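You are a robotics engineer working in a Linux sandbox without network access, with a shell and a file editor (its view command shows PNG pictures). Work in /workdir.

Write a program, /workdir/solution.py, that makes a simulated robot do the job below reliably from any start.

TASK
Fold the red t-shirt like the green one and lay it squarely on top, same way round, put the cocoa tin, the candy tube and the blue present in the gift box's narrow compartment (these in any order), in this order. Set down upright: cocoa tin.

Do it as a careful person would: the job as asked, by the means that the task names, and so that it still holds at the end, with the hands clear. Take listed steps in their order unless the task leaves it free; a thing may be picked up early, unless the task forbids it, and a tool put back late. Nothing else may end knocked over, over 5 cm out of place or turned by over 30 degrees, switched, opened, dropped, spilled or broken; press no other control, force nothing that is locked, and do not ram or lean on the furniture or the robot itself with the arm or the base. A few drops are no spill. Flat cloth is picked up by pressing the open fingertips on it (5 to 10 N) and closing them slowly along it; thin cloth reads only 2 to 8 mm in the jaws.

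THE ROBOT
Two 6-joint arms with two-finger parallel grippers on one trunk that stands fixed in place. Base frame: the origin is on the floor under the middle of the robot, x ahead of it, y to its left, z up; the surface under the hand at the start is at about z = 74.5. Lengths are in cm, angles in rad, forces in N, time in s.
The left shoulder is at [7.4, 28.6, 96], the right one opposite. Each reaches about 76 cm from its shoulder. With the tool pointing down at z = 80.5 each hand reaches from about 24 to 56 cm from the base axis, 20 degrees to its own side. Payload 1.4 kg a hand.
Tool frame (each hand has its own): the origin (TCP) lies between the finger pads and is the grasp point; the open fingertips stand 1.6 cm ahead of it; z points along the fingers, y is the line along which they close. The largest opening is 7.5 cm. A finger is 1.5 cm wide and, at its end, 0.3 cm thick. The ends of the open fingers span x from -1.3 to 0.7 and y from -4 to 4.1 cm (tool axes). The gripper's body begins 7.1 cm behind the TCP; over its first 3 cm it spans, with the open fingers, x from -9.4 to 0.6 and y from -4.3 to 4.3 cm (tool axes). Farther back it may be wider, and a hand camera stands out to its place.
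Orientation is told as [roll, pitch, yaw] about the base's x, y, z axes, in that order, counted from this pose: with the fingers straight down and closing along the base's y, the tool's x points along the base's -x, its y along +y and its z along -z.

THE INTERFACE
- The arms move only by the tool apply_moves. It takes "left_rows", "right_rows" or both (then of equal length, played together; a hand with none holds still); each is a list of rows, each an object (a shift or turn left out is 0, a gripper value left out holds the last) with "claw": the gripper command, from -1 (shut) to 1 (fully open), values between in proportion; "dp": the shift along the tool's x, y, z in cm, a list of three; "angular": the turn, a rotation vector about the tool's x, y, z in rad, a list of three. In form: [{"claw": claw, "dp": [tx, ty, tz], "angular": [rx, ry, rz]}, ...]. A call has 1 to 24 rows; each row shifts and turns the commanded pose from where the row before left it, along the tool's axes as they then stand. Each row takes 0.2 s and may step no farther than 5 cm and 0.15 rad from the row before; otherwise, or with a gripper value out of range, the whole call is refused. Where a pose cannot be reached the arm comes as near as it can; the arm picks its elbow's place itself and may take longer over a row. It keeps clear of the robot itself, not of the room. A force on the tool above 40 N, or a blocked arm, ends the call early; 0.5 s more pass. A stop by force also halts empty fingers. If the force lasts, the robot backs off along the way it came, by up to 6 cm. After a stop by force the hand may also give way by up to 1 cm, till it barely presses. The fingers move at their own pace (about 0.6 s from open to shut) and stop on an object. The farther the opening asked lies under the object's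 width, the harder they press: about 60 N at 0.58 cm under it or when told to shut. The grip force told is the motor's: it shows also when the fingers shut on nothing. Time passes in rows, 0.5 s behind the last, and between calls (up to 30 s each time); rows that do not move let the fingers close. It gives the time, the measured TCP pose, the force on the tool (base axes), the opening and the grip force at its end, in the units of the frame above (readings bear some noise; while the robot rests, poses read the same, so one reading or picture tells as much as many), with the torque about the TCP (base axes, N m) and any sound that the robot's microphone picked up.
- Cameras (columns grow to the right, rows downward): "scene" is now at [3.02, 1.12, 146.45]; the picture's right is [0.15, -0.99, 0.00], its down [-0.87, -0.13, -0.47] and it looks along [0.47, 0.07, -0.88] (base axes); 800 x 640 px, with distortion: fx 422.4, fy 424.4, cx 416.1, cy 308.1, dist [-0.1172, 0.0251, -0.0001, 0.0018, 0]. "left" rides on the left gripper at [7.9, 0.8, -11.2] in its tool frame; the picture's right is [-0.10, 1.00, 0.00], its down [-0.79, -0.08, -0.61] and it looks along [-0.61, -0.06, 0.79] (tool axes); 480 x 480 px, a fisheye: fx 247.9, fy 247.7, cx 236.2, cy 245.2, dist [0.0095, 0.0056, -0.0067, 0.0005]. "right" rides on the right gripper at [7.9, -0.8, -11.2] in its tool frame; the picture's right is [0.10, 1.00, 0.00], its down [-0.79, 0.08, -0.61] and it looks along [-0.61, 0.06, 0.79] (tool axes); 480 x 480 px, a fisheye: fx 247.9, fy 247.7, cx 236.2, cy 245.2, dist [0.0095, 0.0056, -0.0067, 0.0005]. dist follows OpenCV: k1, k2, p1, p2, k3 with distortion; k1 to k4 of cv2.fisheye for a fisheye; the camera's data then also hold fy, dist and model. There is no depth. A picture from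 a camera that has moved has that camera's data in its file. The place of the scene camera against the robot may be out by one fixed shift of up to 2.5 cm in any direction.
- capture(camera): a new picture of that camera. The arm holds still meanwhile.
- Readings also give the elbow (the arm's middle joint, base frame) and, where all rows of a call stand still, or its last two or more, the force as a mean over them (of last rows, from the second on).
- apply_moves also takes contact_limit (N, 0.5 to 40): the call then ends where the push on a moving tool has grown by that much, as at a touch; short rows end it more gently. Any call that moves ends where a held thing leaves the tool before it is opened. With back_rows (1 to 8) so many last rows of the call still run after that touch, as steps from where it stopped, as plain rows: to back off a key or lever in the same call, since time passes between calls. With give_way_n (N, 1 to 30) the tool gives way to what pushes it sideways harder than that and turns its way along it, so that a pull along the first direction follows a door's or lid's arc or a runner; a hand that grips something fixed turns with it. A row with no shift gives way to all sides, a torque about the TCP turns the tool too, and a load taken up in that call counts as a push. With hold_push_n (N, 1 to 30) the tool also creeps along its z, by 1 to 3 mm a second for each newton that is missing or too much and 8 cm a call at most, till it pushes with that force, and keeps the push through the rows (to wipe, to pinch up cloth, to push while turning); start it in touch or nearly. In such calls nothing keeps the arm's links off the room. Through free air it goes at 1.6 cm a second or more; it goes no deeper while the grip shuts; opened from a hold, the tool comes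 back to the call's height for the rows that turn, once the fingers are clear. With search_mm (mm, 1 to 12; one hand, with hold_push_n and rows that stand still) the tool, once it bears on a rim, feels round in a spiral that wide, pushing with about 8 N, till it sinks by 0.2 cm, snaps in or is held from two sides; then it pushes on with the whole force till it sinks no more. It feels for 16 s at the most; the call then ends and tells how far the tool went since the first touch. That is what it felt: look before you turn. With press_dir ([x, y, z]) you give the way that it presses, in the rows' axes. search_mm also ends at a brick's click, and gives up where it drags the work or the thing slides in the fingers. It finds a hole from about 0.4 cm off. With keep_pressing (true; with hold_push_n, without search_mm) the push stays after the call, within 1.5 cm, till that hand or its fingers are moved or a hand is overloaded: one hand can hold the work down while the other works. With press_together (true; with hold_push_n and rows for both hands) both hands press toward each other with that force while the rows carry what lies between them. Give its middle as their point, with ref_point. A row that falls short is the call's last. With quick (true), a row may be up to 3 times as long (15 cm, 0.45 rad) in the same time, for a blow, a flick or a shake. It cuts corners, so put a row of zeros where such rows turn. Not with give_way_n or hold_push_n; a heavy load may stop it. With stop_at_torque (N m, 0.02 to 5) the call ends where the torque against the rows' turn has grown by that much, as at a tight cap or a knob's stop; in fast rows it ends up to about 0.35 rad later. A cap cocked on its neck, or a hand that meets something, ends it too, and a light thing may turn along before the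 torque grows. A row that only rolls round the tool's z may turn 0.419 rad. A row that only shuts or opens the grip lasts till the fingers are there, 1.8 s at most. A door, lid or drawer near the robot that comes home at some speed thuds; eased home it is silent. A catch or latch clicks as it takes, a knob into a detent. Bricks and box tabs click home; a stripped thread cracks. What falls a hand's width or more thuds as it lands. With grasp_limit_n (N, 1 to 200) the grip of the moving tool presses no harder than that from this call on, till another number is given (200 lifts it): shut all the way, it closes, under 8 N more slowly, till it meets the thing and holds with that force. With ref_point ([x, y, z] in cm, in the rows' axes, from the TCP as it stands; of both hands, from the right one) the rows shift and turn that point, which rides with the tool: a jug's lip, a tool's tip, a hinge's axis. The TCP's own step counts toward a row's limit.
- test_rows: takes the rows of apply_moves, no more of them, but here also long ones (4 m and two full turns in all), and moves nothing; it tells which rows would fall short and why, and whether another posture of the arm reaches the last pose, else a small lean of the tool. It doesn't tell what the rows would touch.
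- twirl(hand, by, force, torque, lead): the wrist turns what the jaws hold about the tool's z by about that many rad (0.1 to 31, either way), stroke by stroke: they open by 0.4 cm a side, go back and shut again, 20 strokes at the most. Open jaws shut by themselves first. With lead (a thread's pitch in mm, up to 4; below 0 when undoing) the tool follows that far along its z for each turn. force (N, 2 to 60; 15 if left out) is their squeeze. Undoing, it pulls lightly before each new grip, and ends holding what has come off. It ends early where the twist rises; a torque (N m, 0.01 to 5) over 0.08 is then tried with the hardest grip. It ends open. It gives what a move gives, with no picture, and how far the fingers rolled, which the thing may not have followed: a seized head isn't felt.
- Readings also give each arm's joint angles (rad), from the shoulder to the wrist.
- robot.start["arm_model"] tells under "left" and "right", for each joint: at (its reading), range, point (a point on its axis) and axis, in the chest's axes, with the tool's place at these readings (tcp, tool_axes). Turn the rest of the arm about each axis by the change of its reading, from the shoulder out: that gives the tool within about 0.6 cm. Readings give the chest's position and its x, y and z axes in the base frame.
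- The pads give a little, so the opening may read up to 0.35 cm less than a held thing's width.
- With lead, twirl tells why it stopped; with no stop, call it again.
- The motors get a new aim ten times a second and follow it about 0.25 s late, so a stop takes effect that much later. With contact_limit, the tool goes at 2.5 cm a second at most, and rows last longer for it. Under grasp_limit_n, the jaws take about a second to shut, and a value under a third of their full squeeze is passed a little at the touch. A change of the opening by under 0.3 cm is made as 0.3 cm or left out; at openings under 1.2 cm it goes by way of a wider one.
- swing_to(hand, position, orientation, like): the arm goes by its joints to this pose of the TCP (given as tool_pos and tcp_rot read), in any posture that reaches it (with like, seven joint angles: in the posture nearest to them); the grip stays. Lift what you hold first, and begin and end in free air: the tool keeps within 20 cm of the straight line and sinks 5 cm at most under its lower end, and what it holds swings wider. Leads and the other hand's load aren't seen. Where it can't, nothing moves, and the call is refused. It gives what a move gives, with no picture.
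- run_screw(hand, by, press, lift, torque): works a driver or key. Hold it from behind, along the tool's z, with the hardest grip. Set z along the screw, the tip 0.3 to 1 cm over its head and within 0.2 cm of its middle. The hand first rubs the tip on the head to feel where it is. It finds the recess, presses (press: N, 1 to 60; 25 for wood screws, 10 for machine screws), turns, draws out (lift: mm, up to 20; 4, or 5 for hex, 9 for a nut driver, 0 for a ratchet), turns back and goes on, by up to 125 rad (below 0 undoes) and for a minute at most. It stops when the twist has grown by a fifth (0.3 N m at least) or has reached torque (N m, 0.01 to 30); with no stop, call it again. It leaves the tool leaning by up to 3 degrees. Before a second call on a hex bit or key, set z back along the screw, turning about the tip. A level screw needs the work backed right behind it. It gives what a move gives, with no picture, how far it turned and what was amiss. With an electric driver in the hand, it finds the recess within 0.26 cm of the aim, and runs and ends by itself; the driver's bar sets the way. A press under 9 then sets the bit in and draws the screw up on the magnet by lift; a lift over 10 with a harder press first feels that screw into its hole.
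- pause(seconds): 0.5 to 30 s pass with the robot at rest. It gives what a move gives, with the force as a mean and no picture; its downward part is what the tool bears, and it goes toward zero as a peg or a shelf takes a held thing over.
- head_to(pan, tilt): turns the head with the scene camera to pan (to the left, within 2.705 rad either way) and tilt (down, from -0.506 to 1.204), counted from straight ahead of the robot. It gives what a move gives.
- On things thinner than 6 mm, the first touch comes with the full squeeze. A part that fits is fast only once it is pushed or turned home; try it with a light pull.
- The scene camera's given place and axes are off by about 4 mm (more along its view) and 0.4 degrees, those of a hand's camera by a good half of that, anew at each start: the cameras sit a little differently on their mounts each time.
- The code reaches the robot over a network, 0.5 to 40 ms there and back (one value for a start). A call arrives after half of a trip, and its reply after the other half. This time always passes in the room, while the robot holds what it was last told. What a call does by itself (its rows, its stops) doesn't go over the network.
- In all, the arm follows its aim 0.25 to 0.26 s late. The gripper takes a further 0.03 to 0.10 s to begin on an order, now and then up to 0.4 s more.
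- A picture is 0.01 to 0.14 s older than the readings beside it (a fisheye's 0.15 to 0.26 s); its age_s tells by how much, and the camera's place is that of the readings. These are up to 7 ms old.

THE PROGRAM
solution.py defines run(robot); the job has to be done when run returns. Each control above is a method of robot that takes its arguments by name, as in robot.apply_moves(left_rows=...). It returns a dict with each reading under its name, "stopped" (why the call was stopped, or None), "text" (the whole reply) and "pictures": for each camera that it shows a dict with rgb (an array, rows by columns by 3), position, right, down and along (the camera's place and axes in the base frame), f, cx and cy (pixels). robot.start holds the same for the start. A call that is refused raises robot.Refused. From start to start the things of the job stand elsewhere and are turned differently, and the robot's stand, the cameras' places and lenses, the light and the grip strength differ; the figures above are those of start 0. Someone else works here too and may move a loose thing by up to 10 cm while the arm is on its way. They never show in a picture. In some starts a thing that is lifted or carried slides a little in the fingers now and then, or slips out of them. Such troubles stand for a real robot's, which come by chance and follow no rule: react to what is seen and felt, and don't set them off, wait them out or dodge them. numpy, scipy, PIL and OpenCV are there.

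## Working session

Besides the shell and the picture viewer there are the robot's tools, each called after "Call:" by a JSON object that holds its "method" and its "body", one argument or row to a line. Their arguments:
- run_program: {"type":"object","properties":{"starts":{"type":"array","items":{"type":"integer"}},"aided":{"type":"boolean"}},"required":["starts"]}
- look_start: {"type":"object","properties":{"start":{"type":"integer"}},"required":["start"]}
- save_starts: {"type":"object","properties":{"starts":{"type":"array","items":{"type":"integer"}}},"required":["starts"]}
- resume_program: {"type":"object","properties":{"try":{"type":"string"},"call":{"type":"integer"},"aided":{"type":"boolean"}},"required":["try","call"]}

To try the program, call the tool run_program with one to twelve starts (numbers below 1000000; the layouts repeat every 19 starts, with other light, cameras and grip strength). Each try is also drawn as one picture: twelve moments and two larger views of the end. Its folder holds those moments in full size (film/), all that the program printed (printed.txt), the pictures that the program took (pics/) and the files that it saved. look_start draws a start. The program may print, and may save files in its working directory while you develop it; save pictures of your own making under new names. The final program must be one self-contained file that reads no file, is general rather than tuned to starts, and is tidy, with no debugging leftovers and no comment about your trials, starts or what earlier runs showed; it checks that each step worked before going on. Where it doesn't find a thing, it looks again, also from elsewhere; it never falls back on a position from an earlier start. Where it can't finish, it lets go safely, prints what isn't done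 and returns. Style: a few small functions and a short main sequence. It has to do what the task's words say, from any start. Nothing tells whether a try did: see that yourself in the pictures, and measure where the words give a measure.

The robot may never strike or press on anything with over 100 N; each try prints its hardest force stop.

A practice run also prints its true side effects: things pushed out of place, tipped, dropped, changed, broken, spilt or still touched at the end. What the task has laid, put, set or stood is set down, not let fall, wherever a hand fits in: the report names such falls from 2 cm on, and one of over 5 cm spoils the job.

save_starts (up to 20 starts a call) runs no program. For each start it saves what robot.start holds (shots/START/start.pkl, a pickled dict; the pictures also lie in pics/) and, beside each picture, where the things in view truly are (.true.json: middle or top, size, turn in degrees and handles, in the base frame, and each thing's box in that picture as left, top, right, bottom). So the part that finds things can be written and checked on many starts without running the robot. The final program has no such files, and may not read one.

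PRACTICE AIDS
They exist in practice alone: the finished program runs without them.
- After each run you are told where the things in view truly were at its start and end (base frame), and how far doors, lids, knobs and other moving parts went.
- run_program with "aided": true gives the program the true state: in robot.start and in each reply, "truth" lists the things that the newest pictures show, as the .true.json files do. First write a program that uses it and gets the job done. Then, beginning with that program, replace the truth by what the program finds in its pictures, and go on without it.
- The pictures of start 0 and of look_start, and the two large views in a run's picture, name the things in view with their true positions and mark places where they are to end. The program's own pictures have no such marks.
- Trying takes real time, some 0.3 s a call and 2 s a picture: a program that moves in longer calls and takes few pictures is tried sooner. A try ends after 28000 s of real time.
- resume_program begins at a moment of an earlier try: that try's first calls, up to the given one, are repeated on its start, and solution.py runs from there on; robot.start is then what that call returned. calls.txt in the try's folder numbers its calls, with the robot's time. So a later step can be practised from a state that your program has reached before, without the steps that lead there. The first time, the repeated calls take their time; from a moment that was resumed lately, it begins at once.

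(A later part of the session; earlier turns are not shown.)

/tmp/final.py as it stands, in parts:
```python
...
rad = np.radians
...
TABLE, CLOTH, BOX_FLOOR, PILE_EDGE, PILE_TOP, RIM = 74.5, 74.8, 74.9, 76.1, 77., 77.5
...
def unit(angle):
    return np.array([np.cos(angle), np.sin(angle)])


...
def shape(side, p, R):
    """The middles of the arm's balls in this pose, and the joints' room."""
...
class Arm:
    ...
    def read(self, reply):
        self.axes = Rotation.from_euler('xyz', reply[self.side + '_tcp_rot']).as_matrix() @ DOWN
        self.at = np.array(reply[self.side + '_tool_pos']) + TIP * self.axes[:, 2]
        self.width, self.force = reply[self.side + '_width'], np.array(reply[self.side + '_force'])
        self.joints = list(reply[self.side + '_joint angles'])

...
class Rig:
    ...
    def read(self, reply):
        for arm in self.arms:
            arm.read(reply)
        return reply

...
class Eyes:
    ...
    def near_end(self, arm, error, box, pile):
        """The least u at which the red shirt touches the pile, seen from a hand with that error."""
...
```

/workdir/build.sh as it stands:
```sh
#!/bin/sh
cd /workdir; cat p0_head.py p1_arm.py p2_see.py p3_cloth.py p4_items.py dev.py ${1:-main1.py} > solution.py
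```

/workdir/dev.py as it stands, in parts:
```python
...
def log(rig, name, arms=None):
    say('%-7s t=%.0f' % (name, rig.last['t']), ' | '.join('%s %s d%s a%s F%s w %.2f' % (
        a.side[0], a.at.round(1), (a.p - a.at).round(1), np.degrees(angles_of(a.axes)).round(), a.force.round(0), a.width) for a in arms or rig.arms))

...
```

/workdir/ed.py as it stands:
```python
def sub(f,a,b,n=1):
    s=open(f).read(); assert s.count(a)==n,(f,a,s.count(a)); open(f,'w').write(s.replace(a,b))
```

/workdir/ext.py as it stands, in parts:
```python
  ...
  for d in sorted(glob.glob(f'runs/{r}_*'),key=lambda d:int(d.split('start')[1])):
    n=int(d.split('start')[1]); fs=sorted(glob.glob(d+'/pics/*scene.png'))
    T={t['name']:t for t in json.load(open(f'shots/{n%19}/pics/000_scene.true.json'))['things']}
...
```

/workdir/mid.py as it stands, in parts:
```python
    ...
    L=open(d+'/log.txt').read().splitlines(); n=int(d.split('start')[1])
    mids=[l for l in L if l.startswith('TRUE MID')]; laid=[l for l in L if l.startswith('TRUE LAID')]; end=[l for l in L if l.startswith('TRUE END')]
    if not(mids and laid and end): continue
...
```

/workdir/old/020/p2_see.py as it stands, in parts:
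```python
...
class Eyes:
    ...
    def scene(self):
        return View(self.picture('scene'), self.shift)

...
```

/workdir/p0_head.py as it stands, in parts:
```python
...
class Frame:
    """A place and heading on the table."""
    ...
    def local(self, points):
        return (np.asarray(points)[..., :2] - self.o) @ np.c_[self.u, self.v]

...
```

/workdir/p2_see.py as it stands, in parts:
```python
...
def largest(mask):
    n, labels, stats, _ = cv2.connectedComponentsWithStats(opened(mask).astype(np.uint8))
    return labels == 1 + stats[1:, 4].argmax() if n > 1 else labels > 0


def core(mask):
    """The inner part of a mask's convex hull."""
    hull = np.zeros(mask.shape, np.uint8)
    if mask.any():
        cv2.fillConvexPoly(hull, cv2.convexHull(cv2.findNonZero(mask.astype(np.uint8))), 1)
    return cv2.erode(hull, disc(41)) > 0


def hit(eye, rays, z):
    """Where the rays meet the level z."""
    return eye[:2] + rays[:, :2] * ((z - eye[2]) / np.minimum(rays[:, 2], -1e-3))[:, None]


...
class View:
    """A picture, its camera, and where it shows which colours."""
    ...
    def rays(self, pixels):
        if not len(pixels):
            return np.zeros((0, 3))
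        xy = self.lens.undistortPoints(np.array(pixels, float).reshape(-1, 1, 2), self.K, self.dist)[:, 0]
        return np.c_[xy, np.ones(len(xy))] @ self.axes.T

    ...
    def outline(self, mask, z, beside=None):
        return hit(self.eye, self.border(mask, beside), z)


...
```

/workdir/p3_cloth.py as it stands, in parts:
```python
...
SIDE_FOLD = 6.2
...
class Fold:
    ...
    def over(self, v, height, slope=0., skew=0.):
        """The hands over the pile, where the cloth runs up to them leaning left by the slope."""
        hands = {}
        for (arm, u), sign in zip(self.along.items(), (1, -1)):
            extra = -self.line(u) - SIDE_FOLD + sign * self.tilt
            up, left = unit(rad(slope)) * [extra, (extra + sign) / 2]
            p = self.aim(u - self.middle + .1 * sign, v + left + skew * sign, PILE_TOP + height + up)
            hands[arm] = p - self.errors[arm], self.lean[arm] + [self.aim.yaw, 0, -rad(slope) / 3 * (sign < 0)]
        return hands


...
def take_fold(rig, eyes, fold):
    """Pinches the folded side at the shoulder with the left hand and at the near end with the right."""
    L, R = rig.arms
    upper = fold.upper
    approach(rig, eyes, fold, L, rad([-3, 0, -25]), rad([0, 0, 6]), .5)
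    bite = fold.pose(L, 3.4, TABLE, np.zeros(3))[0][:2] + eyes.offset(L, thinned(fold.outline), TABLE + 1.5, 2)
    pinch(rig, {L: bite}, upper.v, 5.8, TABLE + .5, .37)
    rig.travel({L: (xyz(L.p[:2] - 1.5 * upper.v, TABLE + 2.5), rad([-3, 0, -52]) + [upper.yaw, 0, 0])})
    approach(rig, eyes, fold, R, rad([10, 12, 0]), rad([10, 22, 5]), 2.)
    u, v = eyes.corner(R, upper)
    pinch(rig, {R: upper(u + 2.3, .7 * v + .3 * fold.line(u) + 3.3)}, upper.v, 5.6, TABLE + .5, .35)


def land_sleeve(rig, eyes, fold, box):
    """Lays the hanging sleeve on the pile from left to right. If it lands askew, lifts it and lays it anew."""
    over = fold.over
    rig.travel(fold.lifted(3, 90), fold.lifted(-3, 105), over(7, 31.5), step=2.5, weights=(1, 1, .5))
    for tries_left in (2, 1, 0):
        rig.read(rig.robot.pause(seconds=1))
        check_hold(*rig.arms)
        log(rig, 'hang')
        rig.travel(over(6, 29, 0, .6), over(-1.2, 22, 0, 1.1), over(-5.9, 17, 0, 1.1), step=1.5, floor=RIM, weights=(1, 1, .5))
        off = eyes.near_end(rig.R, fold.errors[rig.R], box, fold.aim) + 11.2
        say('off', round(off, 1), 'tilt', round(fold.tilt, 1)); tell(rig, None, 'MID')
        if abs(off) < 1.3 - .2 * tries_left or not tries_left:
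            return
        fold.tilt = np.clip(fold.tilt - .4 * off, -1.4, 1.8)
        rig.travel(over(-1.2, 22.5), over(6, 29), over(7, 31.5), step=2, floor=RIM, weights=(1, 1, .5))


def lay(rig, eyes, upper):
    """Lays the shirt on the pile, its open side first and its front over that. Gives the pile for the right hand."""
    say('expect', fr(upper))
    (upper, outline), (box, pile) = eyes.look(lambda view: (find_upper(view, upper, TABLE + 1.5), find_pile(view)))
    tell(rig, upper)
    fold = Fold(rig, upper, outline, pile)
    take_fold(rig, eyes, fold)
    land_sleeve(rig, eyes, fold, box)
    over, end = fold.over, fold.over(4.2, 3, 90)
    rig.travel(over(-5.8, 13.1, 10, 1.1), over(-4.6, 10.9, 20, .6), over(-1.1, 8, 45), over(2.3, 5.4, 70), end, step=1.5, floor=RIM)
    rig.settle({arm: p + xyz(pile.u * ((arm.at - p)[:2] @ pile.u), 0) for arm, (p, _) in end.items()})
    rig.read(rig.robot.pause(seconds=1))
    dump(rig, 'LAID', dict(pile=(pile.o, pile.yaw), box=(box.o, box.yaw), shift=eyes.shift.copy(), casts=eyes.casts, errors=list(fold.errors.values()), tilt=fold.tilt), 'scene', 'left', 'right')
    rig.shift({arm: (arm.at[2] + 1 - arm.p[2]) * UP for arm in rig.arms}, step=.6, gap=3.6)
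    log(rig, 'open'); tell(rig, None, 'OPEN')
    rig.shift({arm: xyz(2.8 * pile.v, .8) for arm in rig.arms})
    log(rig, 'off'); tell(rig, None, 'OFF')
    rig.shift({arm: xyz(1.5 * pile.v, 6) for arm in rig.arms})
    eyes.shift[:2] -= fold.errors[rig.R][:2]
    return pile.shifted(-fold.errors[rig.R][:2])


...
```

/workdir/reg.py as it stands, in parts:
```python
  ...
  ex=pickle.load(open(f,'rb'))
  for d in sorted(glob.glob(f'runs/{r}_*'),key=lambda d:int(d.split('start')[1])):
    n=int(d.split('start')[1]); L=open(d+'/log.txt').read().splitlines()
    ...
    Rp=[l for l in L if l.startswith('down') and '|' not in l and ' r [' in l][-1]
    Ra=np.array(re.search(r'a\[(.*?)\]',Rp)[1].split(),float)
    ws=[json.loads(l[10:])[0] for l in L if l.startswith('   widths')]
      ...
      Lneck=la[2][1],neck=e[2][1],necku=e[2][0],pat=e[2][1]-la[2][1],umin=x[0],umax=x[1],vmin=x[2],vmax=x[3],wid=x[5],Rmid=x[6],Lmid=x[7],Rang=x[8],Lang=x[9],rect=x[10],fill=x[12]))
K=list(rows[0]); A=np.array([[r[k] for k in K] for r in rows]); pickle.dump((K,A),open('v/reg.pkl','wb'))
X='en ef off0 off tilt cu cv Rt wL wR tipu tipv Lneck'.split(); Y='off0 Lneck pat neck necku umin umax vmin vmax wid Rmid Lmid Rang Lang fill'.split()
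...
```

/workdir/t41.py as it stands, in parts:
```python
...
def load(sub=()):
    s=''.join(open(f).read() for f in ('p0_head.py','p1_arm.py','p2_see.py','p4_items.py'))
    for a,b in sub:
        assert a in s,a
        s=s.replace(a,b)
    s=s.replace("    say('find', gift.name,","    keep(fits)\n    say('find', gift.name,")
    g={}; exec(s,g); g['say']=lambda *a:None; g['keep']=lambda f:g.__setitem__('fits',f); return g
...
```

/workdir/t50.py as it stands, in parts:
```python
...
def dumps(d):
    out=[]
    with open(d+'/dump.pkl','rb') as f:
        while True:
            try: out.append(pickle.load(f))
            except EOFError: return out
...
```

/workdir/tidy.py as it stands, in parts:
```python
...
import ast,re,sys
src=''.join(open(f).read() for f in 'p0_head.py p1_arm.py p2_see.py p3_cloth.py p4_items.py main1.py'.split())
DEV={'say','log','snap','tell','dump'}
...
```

```bash
cd /workdir; cat > t51.py <<'E'
import glob,re,pickle,numpy as np
K,A=pickle.load(open('v/reg.pkl','rb')); c=lambda k:A[:,K.index(k)]
rows=[]
for r,n in A[:,:2].astype(int):
    L=open(f'runs/{r:03d}_start{n}/log.txt').read().splitlines()
    ang=lambda l:[np.array(a.split(),float) for a in re.findall(r' a\[(.*?)\]',l)]
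    yu=float(re.findall(r'(\S+)°',[l for l in L if l.startswith('expect')][-1])[0])
    yg=float(re.findall(r'(\S+)°',[l for l in L if l.startswith('TRUE END')][-1])[0])
    Rp=ang([l for l in L if l.startswith('shut') and '|' not in l and ' r [' in l][-1])[0]
    Lp=ang([l for l in L if l.startswith('shut') and '|' not in l and ' l [' in l][-1])[0]
    la=ang([l for l in L if l.startswith(('laid','LAID'))][-1])
    h=[l for l in L if l.startswith('hang')]; h=ang(h[0]) if h else la
    rows.append([Rp[1],h[1][1],la[1][1],Lp[1],h[0][1],la[0][1],Rp[0]-yu,la[1][0]-yg,Lp[0]-yu,la[0][0]-yg])
X=np.array(rows); nm='Rp Rh Rl Lp Lh Ll yRp yRl yLp yLl'.split()
print(nm); print(X.mean(0).round(1),X.std(0).round(1))
def fit(y,cols,names):
    M=np.c_[np.array(cols).T,np.ones(len(y))]; b=np.linalg.lstsq(M,y,rcond=None)[0]; res=y-M@b
    se=np.sqrt(np.diag(np.linalg.inv(M.T@M))*res.var()*len(y)/(len(y)-M.shape[1]))
    print('  ',' '.join('%s %.3f(%.3f)'%t for t in zip(names+['c'],b,se)),'res %.2f of %.2f'%(res.std(),y.std()))
print('off0')
fit(c('off0'),[X[:,0]],['Rp']); fit(c('off0'),[X[:,0],X[:,2]],['Rp','Rl']); fit(c('off0'),[X[:,0],X[:,2],X[:,5]],['Rp','Rl','Ll']); fit(c('off0'),[X[:,0],X[:,2],X[:,5],c('cv'),X[:,6],c('en')-c('ef')],['Rp','Rl','Ll','cv','yRp','de'])
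t=c('tilt')
for y in 'Lmid Lang Rmid Rang neck necku umin umax fill'.split():
    print(y); fit(c(y),[np.maximum(t,0),np.minimum(t,0),c('en')+c('ef'),c('cv')],['t+','t-','2e','cv'])
E
python t51.py
```

```text
['Rp', 'Rh', 'Rl', 'Lp', 'Lh', 'Ll', 'yRp', 'yRl', 'yLp', 'yLl']
[29.4 26.2 30.5  3.3  3.7  0.9 13.1 19.3  1.8 -1.8] [ 7.9  3.7  6.2  3.1  6.  10.5  2.1  2.4  1.1  3. ]
off0
   Rp -0.163(0.020) c 4.001(0.619) res 1.09 of 1.70
   Rp -0.153(0.020) Rl 0.059(0.025) c 1.914(1.079) res 1.03 of 1.70
   Rp -0.135(0.020) Rl 0.010(0.030) Ll 0.051(0.019) c 2.791(1.060) res 0.96 of 1.70
   Rp -0.125(0.026) Rl 0.028(0.031) Ll 0.049(0.019) cv 0.006(0.104) yRp -0.051(0.072) de 0.753(0.299) c 2.533(1.584) res 0.88 of 1.70
Lmid
   t+ 0.562(0.204) t- -0.247(0.280) 2e -0.522(0.129) cv 0.186(0.066) c 3.069(1.509) res 0.58 of 0.90
Lang
   t+ 2.601(1.238) t- 3.281(1.698) 2e 1.091(0.780) cv 0.769(0.400) c 16.291(9.150) res 3.49 of 4.70
Rmid
   t+ -0.225(0.238) t- 0.803(0.326) 2e 0.021(0.150) cv 0.167(0.077) c -7.644(1.755) res 0.67 of 0.76
Rang
   t+ 1.246(1.080) t- -0.275(1.482) 2e 0.889(0.680) cv -0.257(0.349) c 7.344(7.984) res 3.05 of 3.13
neck
   t+ 0.912(0.277) t- -0.551(0.379) 2e 0.006(0.174) cv 0.218(0.089) c 0.946(2.044) res 0.78 of 1.13
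necku
   t+ -0.012(0.166) t- -0.077(0.227) 2e 0.319(0.104) cv -0.193(0.054) c 12.772(1.226) res 0.47 of 0.61
umin
   t+ -0.237(0.191) t- -0.725(0.263) 2e 0.095(0.121) cv -0.078(0.062) c -10.671(1.415) res 0.54 of 0.67
umax
   t+ -0.174(0.221) t- -0.039(0.303) 2e 0.251(0.139) cv -0.104(0.071) c 13.868(1.630) res 0.62 of 0.70
fill
   t+ -0.064(0.092) t- -0.113(0.126) 2e 0.063(0.058) cv -0.044(0.030) c 9.789(0.679) res 0.26 of 0.29
```

```bash
cd /workdir; cat > t52.py <<'E'
import sys,glob
from t50 import dumps
from tl import *
say=lambda *a:None
exec(open('p0_head.py').read()); exec(open('p2_see.py').read())
rows=[]
for d in sorted([d for r in sys.argv[1:] for d in glob.glob(f'runs/{r}_*')],key=lambda d:int(d.split('start')[1])):
    D=dumps(d); f=D[0]['facts']; pile=Frame(*f['pile']); cast=f['casts']['scene']
    out=[]
    for pic,z in ((D[-1]['pics']['scene'],80),(load(sorted(glob.glob(d+'/pics/*scene.png'))[-1]),78.5)):
        v=View(pic,cast,f['shift']); red=largest(v.red)
        u,w=pile.local(v.outline(red,z)).T
        out+=[np.median(w[(np.abs(u-a)<1.5)&(w>2)]) for a in (-6,0,6)]
        u,w=pile.local(v.outline(red,78.5)).T
        out+=[np.median(w[(np.abs(u-a)<1.5)&(w<-2)]) for a in (-6,0,6)]
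        u,w=pile.local(hit(v.eye,v.rays(np.argwhere(largest(core(red)&~red))[:,::-1]),80)).T
        out+=[w.mean()]
    rows.append(out); print(d[5:8],d[14:],' '.join('%5.1f'%x for x in out[:7]),'|',' '.join('%5.1f'%x for x in out[7:]),'|',' '.join('%5.1f'%x for x in np.subtract(out[7:],out[:7])))
A=np.array(rows); A=np.c_[A,A[:,7:]-A[:,:7]]
for f in (np.mean,np.std): print('      ',' | '.join(' '.join('%5.1f'%x for x in f(A,0)[k:k+7]) for k in (0,7,14)))
E
python t52.py 051
```

```text
051 28   6.3   7.0   6.9  -8.5  -9.1  -9.2  -0.6 |   7.9   8.2   8.2  -8.4  -8.6  -8.7   0.7 |   1.6   1.3   1.4   0.1   0.5   0.5   1.3
051 30   8.0  10.7   4.9  -9.5  -9.2  -9.0   0.2 |  10.2  11.8  10.8  -8.1  -8.1  -7.7   2.5 |   2.2   1.2   5.9   1.3   1.1   1.3   2.4
051 33   9.0   9.8   8.8  -9.4 -10.1 -10.4   1.6 |  10.4  10.9   9.9  -8.4  -9.1  -9.2   3.4 |   1.4   1.1   1.2   1.0   1.0   1.2   1.8
051 35   7.0   7.2   7.9  -8.5  -9.3  -9.2  -0.0 |   9.1   8.6   8.8  -8.5  -9.0  -9.0   0.9 |   2.0   1.4   0.9  -0.0   0.3   0.3   0.9
051 41   6.5   7.8   7.7  -9.2  -9.7  -9.9  -1.0 |   8.6   8.9   9.0  -8.8  -9.0  -9.3  -0.0 |   2.0   1.1   1.3   0.3   0.7   0.6   1.0
051 42   7.1   8.6   7.7  -8.1  -8.9  -9.3  -1.1 |  10.1  10.9  10.5  -7.1  -7.2  -7.4   2.0 |   3.0   2.3   2.8   1.1   1.7   1.9   3.2
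051 43   6.8   7.6   7.8  -8.8  -9.8  -9.7  -0.6 |   9.5   9.2   9.3  -8.1  -8.8  -8.6   1.4 |   2.7   1.7   1.5   0.7   0.9   1.1   2.0
051 45   7.5   8.3   8.0  -8.9  -9.0  -8.7  -0.6 |   8.9   8.7   8.4  -8.6  -8.5  -8.4   0.3 |   1.4   0.5   0.4   0.3   0.5   0.4   0.9
051 47   7.4   8.2   7.8  -8.7  -9.5  -9.8  -0.3 |   9.5   9.6   9.3  -7.8  -8.2  -8.5   1.9 |   2.1   1.5   1.5   0.9   1.2   1.3   2.3
051 49   5.6   7.4   6.5  -9.3 -10.4 -10.3  -1.1 |   8.5   9.4   8.0  -7.8  -9.0  -9.3   1.4 |   2.9   2.1   1.6   1.5   1.4   1.1   2.6
051 52   7.8   8.0   6.3  -8.1  -8.9  -9.5  -0.4 |   9.7   9.2   8.0  -7.9  -8.5  -8.9   1.1 |   1.9   1.2   1.7   0.2   0.4   0.7   1.5
051 54   7.3   6.9   6.9  -9.0  -9.5  -9.4  -0.8 |   9.6   8.7   7.7  -8.7  -9.2  -9.1   0.3 |   2.3   1.8   0.9   0.3   0.3   0.4   1.1
         7.2   8.1   7.3  -8.8  -9.4  -9.6  -0.4 |   9.3   9.5   9.0  -8.2  -8.6  -8.7   1.3 |   2.1   1.4   1.7   0.6   0.8   0.9   1.7
         0.8   1.1   1.0   0.4   0.5   0.5   0.7 |   0.7   1.1   1.0   0.5   0.5   0.6   1.0 |   0.5   0.5   1.4   0.5   0.4   0.5   0.7
```

```bash
cd /workdir; python - <<'E'
from ed import sub
sub('p3_cloth.py',"""            extra = -self.line(u) - SIDE_FOLD + sign * self.tilt
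            up, left = unit(rad(slope)) * [extra, (extra + sign) / 2]
            p = self.aim(u - self.middle + .1 * sign, v + left + skew * sign, PILE_TOP + height + up)
""","""            extra = -self.line(u) - SIDE_FOLD
            up, left = unit(rad(slope)) * [extra + sign * self.tilt, (extra + sign) / 2 + .15 * sign * self.tilt]
            p = self.aim(u - self.middle + .1 * sign, v + left + skew * sign - .4 * extra, PILE_TOP + height + up)
""")
sub('p3_cloth.py',"upper.v, 5.6, TABLE + .5, .35)\n","upper.v, 5.6, TABLE + .5, .35)\n    fold.lean[R][1] = R.angles[1]\n")
sub('p3_cloth.py',"        off = eyes.near_end(","        log(rig, 'mid')\n        off = eyes.near_end(")
sub('p3_cloth.py',"eyes.casts, errors=list(fold.errors.values()), tilt=fold.tilt), 'scene', 'left', 'right')","eyes.casts, errors=list(fold.errors.values()), tilt=fold.tilt))")
E
./build.sh main5.py; cat fake.py | head -60; for n in 11 14 10; do python fake.py $n | tail -2; grep -E "^(hang|mid|LAID|shut|LAPSE)" /tmp/log.txt | tail -4 | cut -c1-200; done
```

```text
# dry run of solution.py against an ideal robot with truth in place of vision; reports the worst lack of clearance
import sys,pickle,json,glob,os,numpy as np
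exec(open('/workdir/solution.py').read())
class Fake:
    class Refused(Exception): pass
    def __init__(s,n):
        s.start=pickle.load(open(f'/workdir/shots/{n}/start.pkl','rb'))
        s.start['truth']=json.load(open(f'/workdir/shots/{n}/pics/000_scene.true.json'))['things']
        s.r=dict(s.start); s.rig=Rig(s); s.worst=[]
    def apply_moves(s,**k):
        n=max(len(k.get(x+'_rows',[])) for x in ('left','right')); w=(0,)
        for i in range(n):
          for side in ('left','right'):
            for row in k.get(side+'_rows',[])[i:i+1]:
                R=Rotation.from_euler('xyz',s.r[side+'_tcp_rot']).as_matrix()@DOWN
                assert np.linalg.norm(row['dp'])<=5 and np.linalg.norm(row['angular'])<=.15,row
                s.r[side+'_tool_pos']=np.array(s.r[side+'_tool_pos'])+R@row['dp']
                s.r[side+'_tcp_rot']=Rotation.from_matrix(R@turned(row['angular'])@DOWN).as_euler('xyz')
                s.r[side+'_width']=max((row['claw']+1)*3.75,s.__dict__.get('held',.6))
          s.rig.read(s.r); l=s.rig.lacks({a:(a.at,a.axes) for a in s.rig.arms},70)
          if l.max()>w[0]: w=(round(l.max(),1),(['plate','reach','plat','foot','floor','wall']*2+['arms']*30)[l.argmax()]+'LR '[min(l.argmax()//6,2)],'row',i,s.rig.L.at.round(),s.rig.R.at.round())
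        if w[0]>1.1:
            f=sys._getframe()
            while f.f_code.co_name in ('apply_moves','send','move','travel','settle','jaws'): f=f.f_back
            s.worst.append(f'{f.f_code.co_name}:{f.f_lineno} '+' '.join(map(str,w)))
        s.r['t']+=.5+.2*n
        return dict(s.r)
    def capture(s,camera): return dict(s.start)
    def __getattr__(s,n): return lambda **k: dict(s.r)
def survey(eyes,view):
    r=f.start; eyes.rig.wall=f.rig.wall=min(truth(r,k)['centre'][1] for k in ('coc','can','blu'))-7
    return true_frame(r,'flat gift')
def find_pile(view): return true_frame(f.start,'flat gift'),true_frame(f.start,'folded green')
place=lambda *a:shirt_frame(f.start)
largest=lambda *a:None
Eyes.offset=lambda *a,**k: np.zeros(2)
Eyes.error=lambda *a,**k: np.zeros(3)
def find_upper(view,g,z=0):
    P=np.array([(21.5,-8),(44,-8),(44,16),(21.5,16)]); t=np.linspace(0,1,40)[:,None]
    return g,g.world(np.vstack([a+(b-a)*t for a,b in zip(P,np.roll(P,-1,0))]))
def find_gift(view,gift,z=0):
    if gift.middle is None: t=truth(f.start,gift.name); gift.middle,gift.yaw=np.array(t['centre']),rad(t['yaw'])
    f.held=gift.width; return True
_mg=move_gift
def move_gift(rig,eyes,gift,plan,*a):
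    _mg(rig,eyes,gift,plan,*a); gift.yaw=plan[2][0]; gift.lying=False
class V:
    red=wood=None
    def rims(s): pass
    def outline(s,*a): pass
    def hide_hand(s,*a): return s
check_shirt=lambda *a:0
fold_left=lambda *a:2.
Eyes.corner=lambda *a:(21.5,-5.5)
Eyes.near_end=lambda *a:-11.2
def place(*a):
    F=shirt_frame(f.start); short=26-F.world(SHIRT)[:,0].min(); f.looks=f.__dict__.get('looks',0)+1
    return F.shifted(short*F.u) if f.looks>1 and short>2 else F
dump=lambda *a:np.zeros((4,2))
Eyes.view=lambda *a: V()
11
   t=159
shut    t=74 l [44.3 16.2 73.1] d[0. 0. 0.] a[ 0. -1.  6.] F[-0. -0.  0.] w 0.60
shut    t=89 r [30.3 15.5 72. ] d[0. 0. 0.] a[4. 8. 4.] F[-0. -0.  0.] w 0.60
hang    t=95 l [ 44.1  -4.7 110.3] d[-0. -0.  0.] a[ -2.   6. -56.] F[-0. -0.  0.] w 0.60 | r [ 30.6  -3.6 110.3] d[-0. -0. -0.] a[ 5. 18. 19.] F[-0. -0.  0.] w 0.60
mid     t=99 l [ 43.2 -16.4  95.8] d[-0. -0.  0.] a[ -4.   4. -49.] F[-0. -0.  0.] w 0.60 | r [ 29.5 -17.6  95.8] d[ 0. -0. -0.] a[ 5. 14.  5.] F[-0. -0.  0.] w 0.60
14
   t=153
shut    t=65 l [44.5 13.2 73. ] d[-0.  0. -0.] a[ 0. -1.  7.] F[ 0. -0.  0.] w 0.60
shut    t=80 r [30.4 12.4 72.3] d[0. 0. 0.] a[5. 8. 4.] F[ 0. -0.  1.] w 0.60
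hang    t=87 l [ 54.4  -5.7 110.3] d[-0. -0. -0.] a[ 12.   7. -66.] F[ 0. -0.  0.] w 0.60 | r [ 40.9  -7.7 110.3] d[-0. -0. -0.] a[16. 25. 18.] F[ 0. -0.  1.] w 0.60
mid     t=90 l [ 56.1 -17.4  95.8] d[-0. -0. -0.] a[ 13.   8. -65.] F[ 0. -0.  0.] w 0.60 | r [ 43.  -21.6  95.8] d[ 0.  0. -0.] a[18. 15.  5.] F[ 0. -0.  1.] w 0.60
10
   t=159
shut    t=74 l [44.3 15.5 73.1] d[ 0. -0. -0.] a[ 0. -1.  6.] F[ 0. -0. -0.] w 0.60
shut    t=89 r [30.3 14.8 72.1] d[ 0.  0. -0.] a[4. 8. 4.] F[-1.  0. -0.] w 0.60
hang    t=95 l [ 35.2  -3.7 110.3] d[-0. -0. -0.] a[  0.   1. -39.] F[ 0. -0. -0.] w 0.60 | r [ 21.6  -4.3 110.3] d[-0. -0. -0.] a[12. 17. 18.] F[-1.  0. -0.] w 0.60
mid     t=98 l [ 35.7 -15.5  95.8] d[-0. -0. -0.] a[ -0.  -0. -35.] F[ 0. -0. -0.] w 0.60 | r [ 22.2 -18.3  95.8] d[-0. -0. -0.] a[12. 14.  5.] F[-1.  0. -0.] w 0.60
```

Call:
{"method": "run_program", "body": {
  "starts": [30,49,68,33,52,71,28,47,42,23,35,29],
  "aided": true
}}

```text
start 30: the program ran to its end; ended at 215 s after 142 calls; force stops 0; side effects: none; picture: runs/052_start30/film.png
truly, at the start (base frame, cm): red t-shirt middle [47.8, 33.8, 74.7], its own corners (two of the hem, then the upper outer ends) [[23.4, 19.2, 74.7], [26.1, 52.3, 74.7], [61.3, 58.0, 74.8], [57.2, 7.8, 74.8]], the middle of its top edge [68.0, 32.2, 74.7], 100% lying open; cocoa tin middle [25.0, -34.4, 77.5], turned 103.0 degrees; gift box's narrow compartment top [56.3, -12.6, 74.9], turned -97.0 degrees; candy tube middle [32.9, -34.2, 78.2], turned -83.0 degrees; blue present middle [53.6, -36.7, 76.3], turned -22.0 degrees; folded green t-shirt middle [38.3, -10.5, 75.9], turned -97.0 degrees; flat gift box middle [43.2, -11.0, 76.0], turned -97.0 degrees
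truly, at the end (base frame, cm): red t-shirt middle [37.0, -9.1, 78.4], its own corners (two of the hem, then the upper outer ends) [[44.7, -4.7, 77.9], [44.2, -8.7, 77.1], [38.1, -5.7, 77.1], [40.4, -12.9, 78.1]], the middle of its top edge [47.5, -10.5, 77.3], 24% lying open; cocoa tin middle [25.0, -34.4, 77.5], turned 103.0 degrees; gift box's narrow compartment top [56.3, -12.6, 74.9], turned -97.0 degrees; candy tube middle [32.9, -34.2, 78.2], turned -83.0 degrees; blue present middle [53.6, -36.7, 76.3], turned -22.0 degrees; folded green t-shirt middle [38.3, -10.3, 75.9], turned -97.0 degrees; flat gift box middle [43.2, -11.0, 76.0], turned -97.0 degrees
Not done: the gifts

start 49: the program ran to its end; ended at 237 s after 151 calls; force stops 0; side effects: none; picture: runs/052_start49/film.png
truly, at the start (base frame, cm): red t-shirt middle [47.8, 33.8, 74.7], its own corners (two of the hem, then the upper outer ends) [[23.4, 19.2, 74.7], [26.1, 52.3, 74.7], [61.3, 58.0, 74.8], [57.2, 7.8, 74.8]], the middle of its top edge [68.0, 32.2, 74.7], 100% lying open; cocoa tin middle [25.0, -34.4, 77.5], turned 103.0 degrees; gift box's narrow compartment top [56.3, -12.6, 74.9], turned -97.0 degrees; candy tube middle [32.9, -34.2, 78.2], turned -83.0 degrees; blue present middle [53.6, -36.7, 76.3], turned -22.0 degrees; folded green t-shirt middle [38.3, -10.5, 75.9], turned -97.0 degrees; flat gift box middle [43.2, -11.0, 76.0], turned -97.0 degrees
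truly, at the end (base frame, cm): red t-shirt middle [37.6, -9.6, 78.3], its own corners (two of the hem, then the upper outer ends) [[46.9, -10.7, 78.1], [47.0, -9.7, 77.5], [39.7, -5.8, 77.1], [37.7, -10.9, 77.9]], the middle of its top edge [48.0, -11.0, 78.1], 24% lying open; cocoa tin middle [25.0, -34.4, 77.5], turned 103.0 degrees; gift box's narrow compartment top [56.3, -12.6, 74.9], turned -97.0 degrees; candy tube middle [32.9, -34.2, 78.2], turned -83.0 degrees; blue present middle [53.6, -36.7, 76.3], turned -22.0 degrees; folded green t-shirt middle [38.3, -10.4, 75.9], turned -97.0 degrees; flat gift box middle [43.2, -11.0, 76.0], turned -97.0 degrees
Not done: the gifts

start 68: the program ran to its end; ended at 220 s after 144 calls; force stops 0; side effects: none; picture: runs/052_start68/film.png
truly, at the start (base frame, cm): red t-shirt middle [47.8, 33.8, 74.7], its own corners (two of the hem, then the upper outer ends) [[23.4, 19.2, 74.7], [26.1, 52.3, 74.7], [61.3, 58.0, 74.8], [57.2, 7.8, 74.8]], the middle of its top edge [68.0, 32.2, 74.7], 100% lying open; cocoa tin middle [25.0, -34.4, 77.5], turned 103.0 degrees; gift box's narrow compartment top [56.3, -12.6, 74.9], turned -97.0 degrees; candy tube middle [32.9, -34.2, 78.2], turned -83.0 degrees; blue present middle [53.6, -36.7, 76.3], turned -22.0 degrees; folded green t-shirt middle [38.3, -10.5, 75.9], turned -97.0 degrees; flat gift box middle [43.2, -11.0, 76.0], turned -97.0 degrees
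truly, at the end (base frame, cm): red t-shirt middle [37.2, -10.9, 78.2], its own corners (two of the hem, then the upper outer ends) [[44.8, -8.2, 78.5], [46.8, -13.6, 77.2], [42.3, -6.7, 77.1], [40.3, -13.1, 77.9]], the middle of its top edge [47.1, -11.9, 77.4], 26% lying open; cocoa tin middle [25.0, -34.4, 77.5], turned 103.0 degrees; gift box's narrow compartment top [56.3, -12.6, 74.9], turned -97.0 degrees; candy tube middle [32.9, -34.2, 78.2], turned -83.0 degrees; blue present middle [53.6, -36.7, 76.3], turned -22.0 degrees; folded green t-shirt middle [38.3, -10.5, 75.9], turned -97.0 degrees; flat gift box middle [43.2, -11.0, 76.0], turned -97.0 degrees
Not done: the gifts

start 33: the program ran to its end; ended at 207 s after 138 calls; force stops 0; side effects: none; picture: runs/052_start33/film.png
truly, at the start (base frame, cm): red t-shirt middle [54.1, 32.3, 74.7], its own corners (two of the hem, then the upper outer ends) [[30.1, 16.9, 74.7], [31.9, 50.1, 74.7], [66.9, 56.8, 74.8], [64.2, 6.4, 74.8]], the middle of its top edge [74.4, 31.2, 74.7], 100% lying open; cocoa tin middle [53.6, -35.0, 77.5], turned 94.0 degrees; gift box's narrow compartment top [68.0, -10.5, 74.9], turned -83.0 degrees; candy tube middle [29.4, -20.3, 78.2], turned 56.0 degrees; blue present middle [31.1, -31.9, 76.3], turned -124.0 degrees; folded green t-shirt middle [50.0, -12.7, 75.9], turned -84.0 degrees; flat gift box middle [54.9, -12.1, 76.0], turned -83.0 degrees
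truly, at the end (base frame, cm): red t-shirt middle [48.7, -12.7, 78.4], its own corners (two of the hem, then the upper outer ends) [[53.2, -7.8, 78.9], [59.3, -11.7, 77.1], [53.0, -8.7, 77.1], [50.1, -14.4, 77.9]], the middle of its top edge [58.9, -11.3, 77.7], 24% lying open; cocoa tin middle [53.6, -35.0, 77.5], turned 94.0 degrees; gift box's narrow compartment top [68.0, -10.5, 74.9], turned -83.0 degrees; candy tube middle [29.4, -20.3, 78.2], turned 56.0 degrees; blue present middle [31.1, -31.9, 76.3], turned -124.0 degrees
Not done: the gifts

start 52: the program ran to its end; ended at 221 s after 145 calls; force stops 0; side effects: none; picture: runs/052_start52/film.png
truly, at the start (base frame, cm): red t-shirt middle [54.1, 32.3, 74.7], its own corners (two of the hem, then the upper outer ends) [[30.1, 16.9, 74.7], [31.9, 50.1, 74.7], [66.9, 56.8, 74.8], [64.2, 6.4, 74.8]], the middle of its top edge [74.4, 31.2, 74.7], 100% lying open; cocoa tin middle [53.6, -35.0, 77.5], turned 94.0 degrees; gift box's narrow compartment top [68.0, -10.5, 74.9], turned -83.0 degrees; candy tube middle [29.4, -20.3, 78.2], turned 56.0 degrees; blue present middle [31.1, -31.9, 76.3], turned -124.0 degrees; folded green t-shirt middle [50.0, -12.7, 75.9], turned -84.0 degrees; flat gift box middle [54.9, -12.1, 76.0], turned -83.0 degrees
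truly, at the end (base frame, cm): red t-shirt middle [49.1, -12.5, 78.3], its own corners (two of the hem, then the upper outer ends) [[56.5, -8.9, 77.5], [59.6, -13.0, 77.9], [50.1, -8.9, 77.1], [50.1, -15.5, 77.8]], the middle of its top edge [59.8, -11.0, 78.0], 25% lying open; cocoa tin middle [53.6, -35.0, 77.5], turned 94.0 degrees; gift box's narrow compartment top [68.0, -10.5, 74.9], turned -83.0 degrees; candy tube middle [29.4, -20.3, 78.2], turned 56.0 degrees; blue present middle [31.1, -31.9, 76.3], turned -124.0 degrees
Not done: the gifts

start 71: the program ran to its end; ended at 227 s after 143 calls; force stops 0; side effects: none; picture: runs/052_start71/film.png
truly, at the start (base frame, cm): red t-shirt middle [54.1, 32.3, 74.7], its own corners (two of the hem, then the upper outer ends) [[30.1, 16.9, 74.7], [31.9, 50.1, 74.7], [66.9, 56.8, 74.8], [64.2, 6.4, 74.8]], the middle of its top edge [74.4, 31.2, 74.7], 100% lying open; cocoa tin middle [53.6, -35.0, 77.5], turned 94.0 degrees; gift box's narrow compartment top [68.0, -10.5, 74.9], turned -83.0 degrees; candy tube middle [29.4, -20.3, 78.2], turned 56.0 degrees; blue present middle [31.1, -31.9, 76.3], turned -124.0 degrees; folded green t-shirt middle [50.0, -12.7, 75.9], turned -84.0 degrees; flat gift box middle [54.9, -12.1, 76.0], turned -83.0 degrees
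truly, at the end (base frame, cm): red t-shirt middle [48.5, -12.6, 78.1], its own corners (two of the hem, then the upper outer ends) [[57.7, -7.6, 77.9], [58.7, -13.9, 77.1], [50.8, -8.9, 77.1], [49.4, -15.8, 77.9]], the middle of its top edge [59.6, -11.1, 77.7], 26% lying open; cocoa tin middle [53.6, -35.0, 77.5], turned 94.0 degrees; gift box's narrow compartment top [68.0, -10.5, 74.9], turned -83.0 degrees; candy tube middle [29.4, -20.3, 78.2], turned 56.0 degrees; blue present middle [31.1, -31.9, 76.3], turned -124.0 degrees
Not done: the gifts

start 28: the program ran to its end; ended at 202 s after 137 calls; force stops 0; side effects: none; picture: runs/052_start28/film.png
truly, at the start (base frame, cm): red t-shirt middle [52.1, 31.6, 74.7], its own corners (two of the hem, then the upper outer ends) [[31.5, 11.9, 74.7], [26.9, 44.9, 74.7], [60.0, 58.1, 74.8], [66.9, 8.2, 74.8]], the middle of its top edge [72.2, 34.4, 74.7], 100% lying open; cocoa tin middle [33.7, -32.9, 77.5], turned -52.0 degrees; gift box's narrow compartment top [64.0, -11.3, 74.9], turned -95.0 degrees; candy tube middle [54.4, -32.6, 78.2], turned 80.0 degrees; blue present middle [47.0, -31.7, 76.3], turned 43.0 degrees; folded green t-shirt middle [45.9, -9.7, 75.9], turned -96.0 degrees; flat gift box middle [50.8, -10.1, 76.0], turned -95.0 degrees
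truly, at the end (base frame, cm): red t-shirt middle [45.5, -8.8, 78.2], its own corners (two of the hem, then the upper outer ends) [[55.3, -2.1, 78.2], [55.0, -10.6, 77.1], [49.1, -4.0, 77.1], [48.9, -13.9, 77.9]], the middle of its top edge [56.1, -8.7, 77.6], 26% lying open; cocoa tin middle [33.7, -32.9, 77.5], turned -52.0 degrees; gift box's narrow compartment top [64.0, -11.3, 74.9], turned -95.0 degrees; candy tube middle [54.4, -32.6, 78.2], turned 80.0 degrees; blue present middle [47.0, -31.7, 76.3], turned 43.0 degrees; folded green t-shirt middle [45.9, -9.7, 75.9], turned -96.0 degrees
Not done: the gifts

start 47: the program ran to its end; ended at 204 s after 138 calls; force stops 0; side effects: none; picture: runs/052_start47/film.png
truly, at the start (base frame, cm): red t-shirt middle [52.1, 31.6, 74.7], its own corners (two of the hem, then the upper outer ends) [[31.5, 11.9, 74.7], [26.9, 44.9, 74.7], [60.0, 58.1, 74.8], [66.9, 8.2, 74.8]], the middle of its top edge [72.2, 34.4, 74.7], 100% lying open; cocoa tin middle [33.7, -32.9, 77.5], turned -52.0 degrees; gift box's narrow compartment top [64.0, -11.3, 74.9], turned -95.0 degrees; candy tube middle [54.4, -32.6, 78.2], turned 80.0 degrees; blue present middle [47.0, -31.7, 76.3], turned 43.0 degrees; folded green t-shirt middle [45.9, -9.7, 75.9], turned -96.0 degrees; flat gift box middle [50.8, -10.1, 76.0], turned -95.0 degrees
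truly, at the end (base frame, cm): red t-shirt middle [45.5, -8.5, 78.1], its own corners (two of the hem, then the upper outer ends) [[55.9, -3.2, 78.8], [53.5, -11.3, 77.1], [48.5, -5.1, 77.1], [49.3, -14.0, 77.9]], the middle of its top edge [55.9, -9.6, 77.8], 26% lying open; cocoa tin middle [33.7, -32.9, 77.5], turned -52.0 degrees; gift box's narrow compartment top [64.0, -11.3, 74.9], turned -95.0 degrees; candy tube middle [54.4, -32.6, 78.2], turned 80.0 degrees; blue present middle [47.0, -31.7, 76.3], turned 43.0 degrees
Not done: the gifts

start 42: the program ran to its end; ended at 216 s after 142 calls; force stops 0; side effects: none; picture: runs/052_start42/film.png
truly, at the start (base frame, cm): red t-shirt middle [50.6, 29.2, 74.7], its own corners (two of the hem, then the upper outer ends) [[24.0, 18.9, 74.7], [32.3, 51.1, 74.7], [68.0, 50.8, 74.8], [55.4, 2.0, 74.8]], the middle of its top edge [70.2, 24.2, 74.7], 100% lying open; cocoa tin middle [32.0, -35.2, 77.5], turned -40.0 degrees; gift box's narrow compartment top [57.0, -12.5, 74.9], turned -83.0 degrees; candy tube middle [55.7, -35.7, 78.2], turned 23.0 degrees; blue present middle [40.7, -33.5, 76.3], turned 26.0 degrees; folded green t-shirt middle [39.0, -14.7, 75.9], turned -84.0 degrees; flat gift box middle [43.9, -14.0, 76.0], turned -83.0 degrees
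truly, at the end (base frame, cm): red t-shirt middle [37.5, -12.4, 78.4], its own corners (two of the hem, then the upper outer ends) [[45.6, -9.8, 77.8], [47.0, -15.1, 77.1], [38.8, -9.7, 77.1], [42.2, -14.0, 77.7]], the middle of its top edge [47.6, -12.6, 77.4], 25% lying open; cocoa tin middle [32.0, -35.2, 77.5], turned -40.0 degrees; gift box's narrow compartment top [57.0, -12.5, 74.9], turned -83.0 degrees; candy tube middle [55.7, -35.7, 78.2], turned 23.0 degrees; blue present middle [40.7, -33.5, 76.3], turned 26.0 degrees; folded green t-shirt middle [39.0, -14.6, 75.9], turned -84.0 degrees; flat gift box middle [43.9, -14.0, 76.0], turned -83.0 degrees
Not done: the red t-shirt (an edge is 2.7 cm off), the gifts

start 23: the program ran to its end; ended at 201 s after 137 calls; force stops 0; side effects: none; picture: runs/052_start23/film.png
truly, at the start (base frame, cm): red t-shirt middle [50.6, 29.2, 74.7], its own corners (two of the hem, then the upper outer ends) [[24.0, 18.9, 74.7], [32.3, 51.1, 74.7], [68.0, 50.8, 74.8], [55.4, 2.0, 74.8]], the middle of its top edge [70.2, 24.2, 74.7], 100% lying open; cocoa tin middle [32.0, -35.2, 77.5], turned -40.0 degrees; gift box's narrow compartment top [57.0, -12.5, 74.9], turned -83.0 degrees; candy tube middle [55.7, -35.7, 78.2], turned 23.0 degrees; blue present middle [40.7, -33.5, 76.3], turned 26.0 degrees; folded green t-shirt middle [39.0, -14.7, 75.9], turned -84.0 degrees; flat gift box middle [43.9, -14.0, 76.0], turned -83.0 degrees
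truly, at the end (base frame, cm): red t-shirt middle [37.8, -15.1, 78.2], its own corners (two of the hem, then the upper outer ends) [[45.4, -10.5, 78.1], [47.4, -14.2, 77.4], [38.8, -10.2, 77.1], [41.2, -16.9, 78.0]], the middle of its top edge [47.9, -14.1, 77.2], 26% lying open; cocoa tin middle [32.0, -35.2, 77.5], turned -40.0 degrees; gift box's narrow compartment top [57.0, -12.5, 74.9], turned -83.0 degrees; candy tube middle [55.7, -35.7, 78.2], turned 23.0 degrees; blue present middle [40.7, -33.5, 76.3], turned 26.0 degrees; folded green t-shirt middle [39.0, -14.7, 75.9], turned -84.0 degrees; flat gift box middle [43.9, -14.0, 76.0], turned -83.0 degrees
Not done: the gifts

start 35: the program ran to its end; ended at 219 s after 140 calls; force stops 0; side effects: none; picture: runs/052_start35/film.png
truly, at the start (base frame, cm): red t-shirt middle [53.6, 21.2, 74.7], its own corners (two of the hem, then the upper outer ends) [[32.2, 2.3, 74.7], [28.9, 35.4, 74.7], [62.5, 47.4, 74.8], [67.5, -2.8, 74.8]], the middle of its top edge [73.8, 23.2, 74.7], 100% lying open; cocoa tin middle [33.8, -44.0, 77.5], turned 58.0 degrees; gift box's narrow compartment top [65.6, -24.5, 74.9], turned -104.0 degrees; candy tube middle [56.2, -45.7, 78.2], turned -141.0 degrees; blue present middle [43.4, -45.0, 76.3], turned -163.0 degrees; folded green t-shirt middle [47.9, -20.2, 75.9], turned -104.0 degrees; flat gift box middle [52.7, -21.4, 76.0], turned -104.0 degrees
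truly, at the end (base frame, cm): red t-shirt middle [47.5, -20.0, 78.3], its own corners (two of the hem, then the upper outer ends) [[56.6, -18.2, 78.5], [52.8, -23.6, 77.8], [49.6, -16.8, 77.1], [47.2, -22.7, 77.6]], the middle of its top edge [58.2, -21.8, 77.4], 27% lying open; cocoa tin middle [33.8, -44.0, 77.5], turned 58.0 degrees; gift box's narrow compartment top [65.6, -24.5, 74.9], turned -104.0 degrees; candy tube middle [56.2, -45.7, 78.2], turned -141.0 degrees; blue present middle [43.4, -45.0, 76.3], turned -163.0 degrees; folded green t-shirt middle [47.9, -20.2, 75.9], turned -104.0 degrees
Not done: the gifts

start 29: the program ran to its end; ended at 225 s after 148 calls; force stops 0; side effects: none; picture: runs/052_start29/film.png
truly, at the start (base frame, cm): red t-shirt middle [45.0, 30.3, 74.7], its own corners (two of the hem, then the upper outer ends) [[21.3, 14.4, 74.7], [22.5, 47.7, 74.7], [57.4, 55.1, 74.8], [55.6, 4.7, 74.8]], the middle of its top edge [65.3, 29.6, 74.7], 100% lying open; cocoa tin middle [21.1, -32.1, 77.5], turned 86.0 degrees; gift box's narrow compartment top [48.3, -9.9, 74.9], turned -89.0 degrees; candy tube middle [37.9, -28.5, 78.2], turned 172.0 degrees; blue present middle [46.2, -35.1, 76.3], turned -108.0 degrees; folded green t-shirt middle [30.1, -10.2, 75.9], turned -90.0 degrees; flat gift box middle [35.0, -10.1, 76.0], turned -89.0 degrees
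truly, at the end (base frame, cm): red t-shirt middle [29.8, -9.0, 78.4], its own corners (two of the hem, then the upper outer ends) [[39.5, -8.4, 77.1], [35.7, -10.6, 77.4], [29.2, -4.8, 77.1], [33.6, -12.1, 77.9]], the middle of its top edge [39.5, -9.0, 77.3], 24% lying open; cocoa tin middle [21.1, -32.1, 77.5], turned 86.0 degrees; gift box's narrow compartment top [48.3, -9.9, 74.9], turned -89.0 degrees; candy tube middle [37.9, -28.5, 78.2], turned 172.0 degrees; blue present middle [46.2, -35.1, 76.3], turned -108.0 degrees; folded green t-shirt middle [30.1, -10.2, 75.9], turned -90.0 degrees; flat gift box middle [35.0, -10.1, 76.0], turned -89.0 degrees
Not done: the gifts
```

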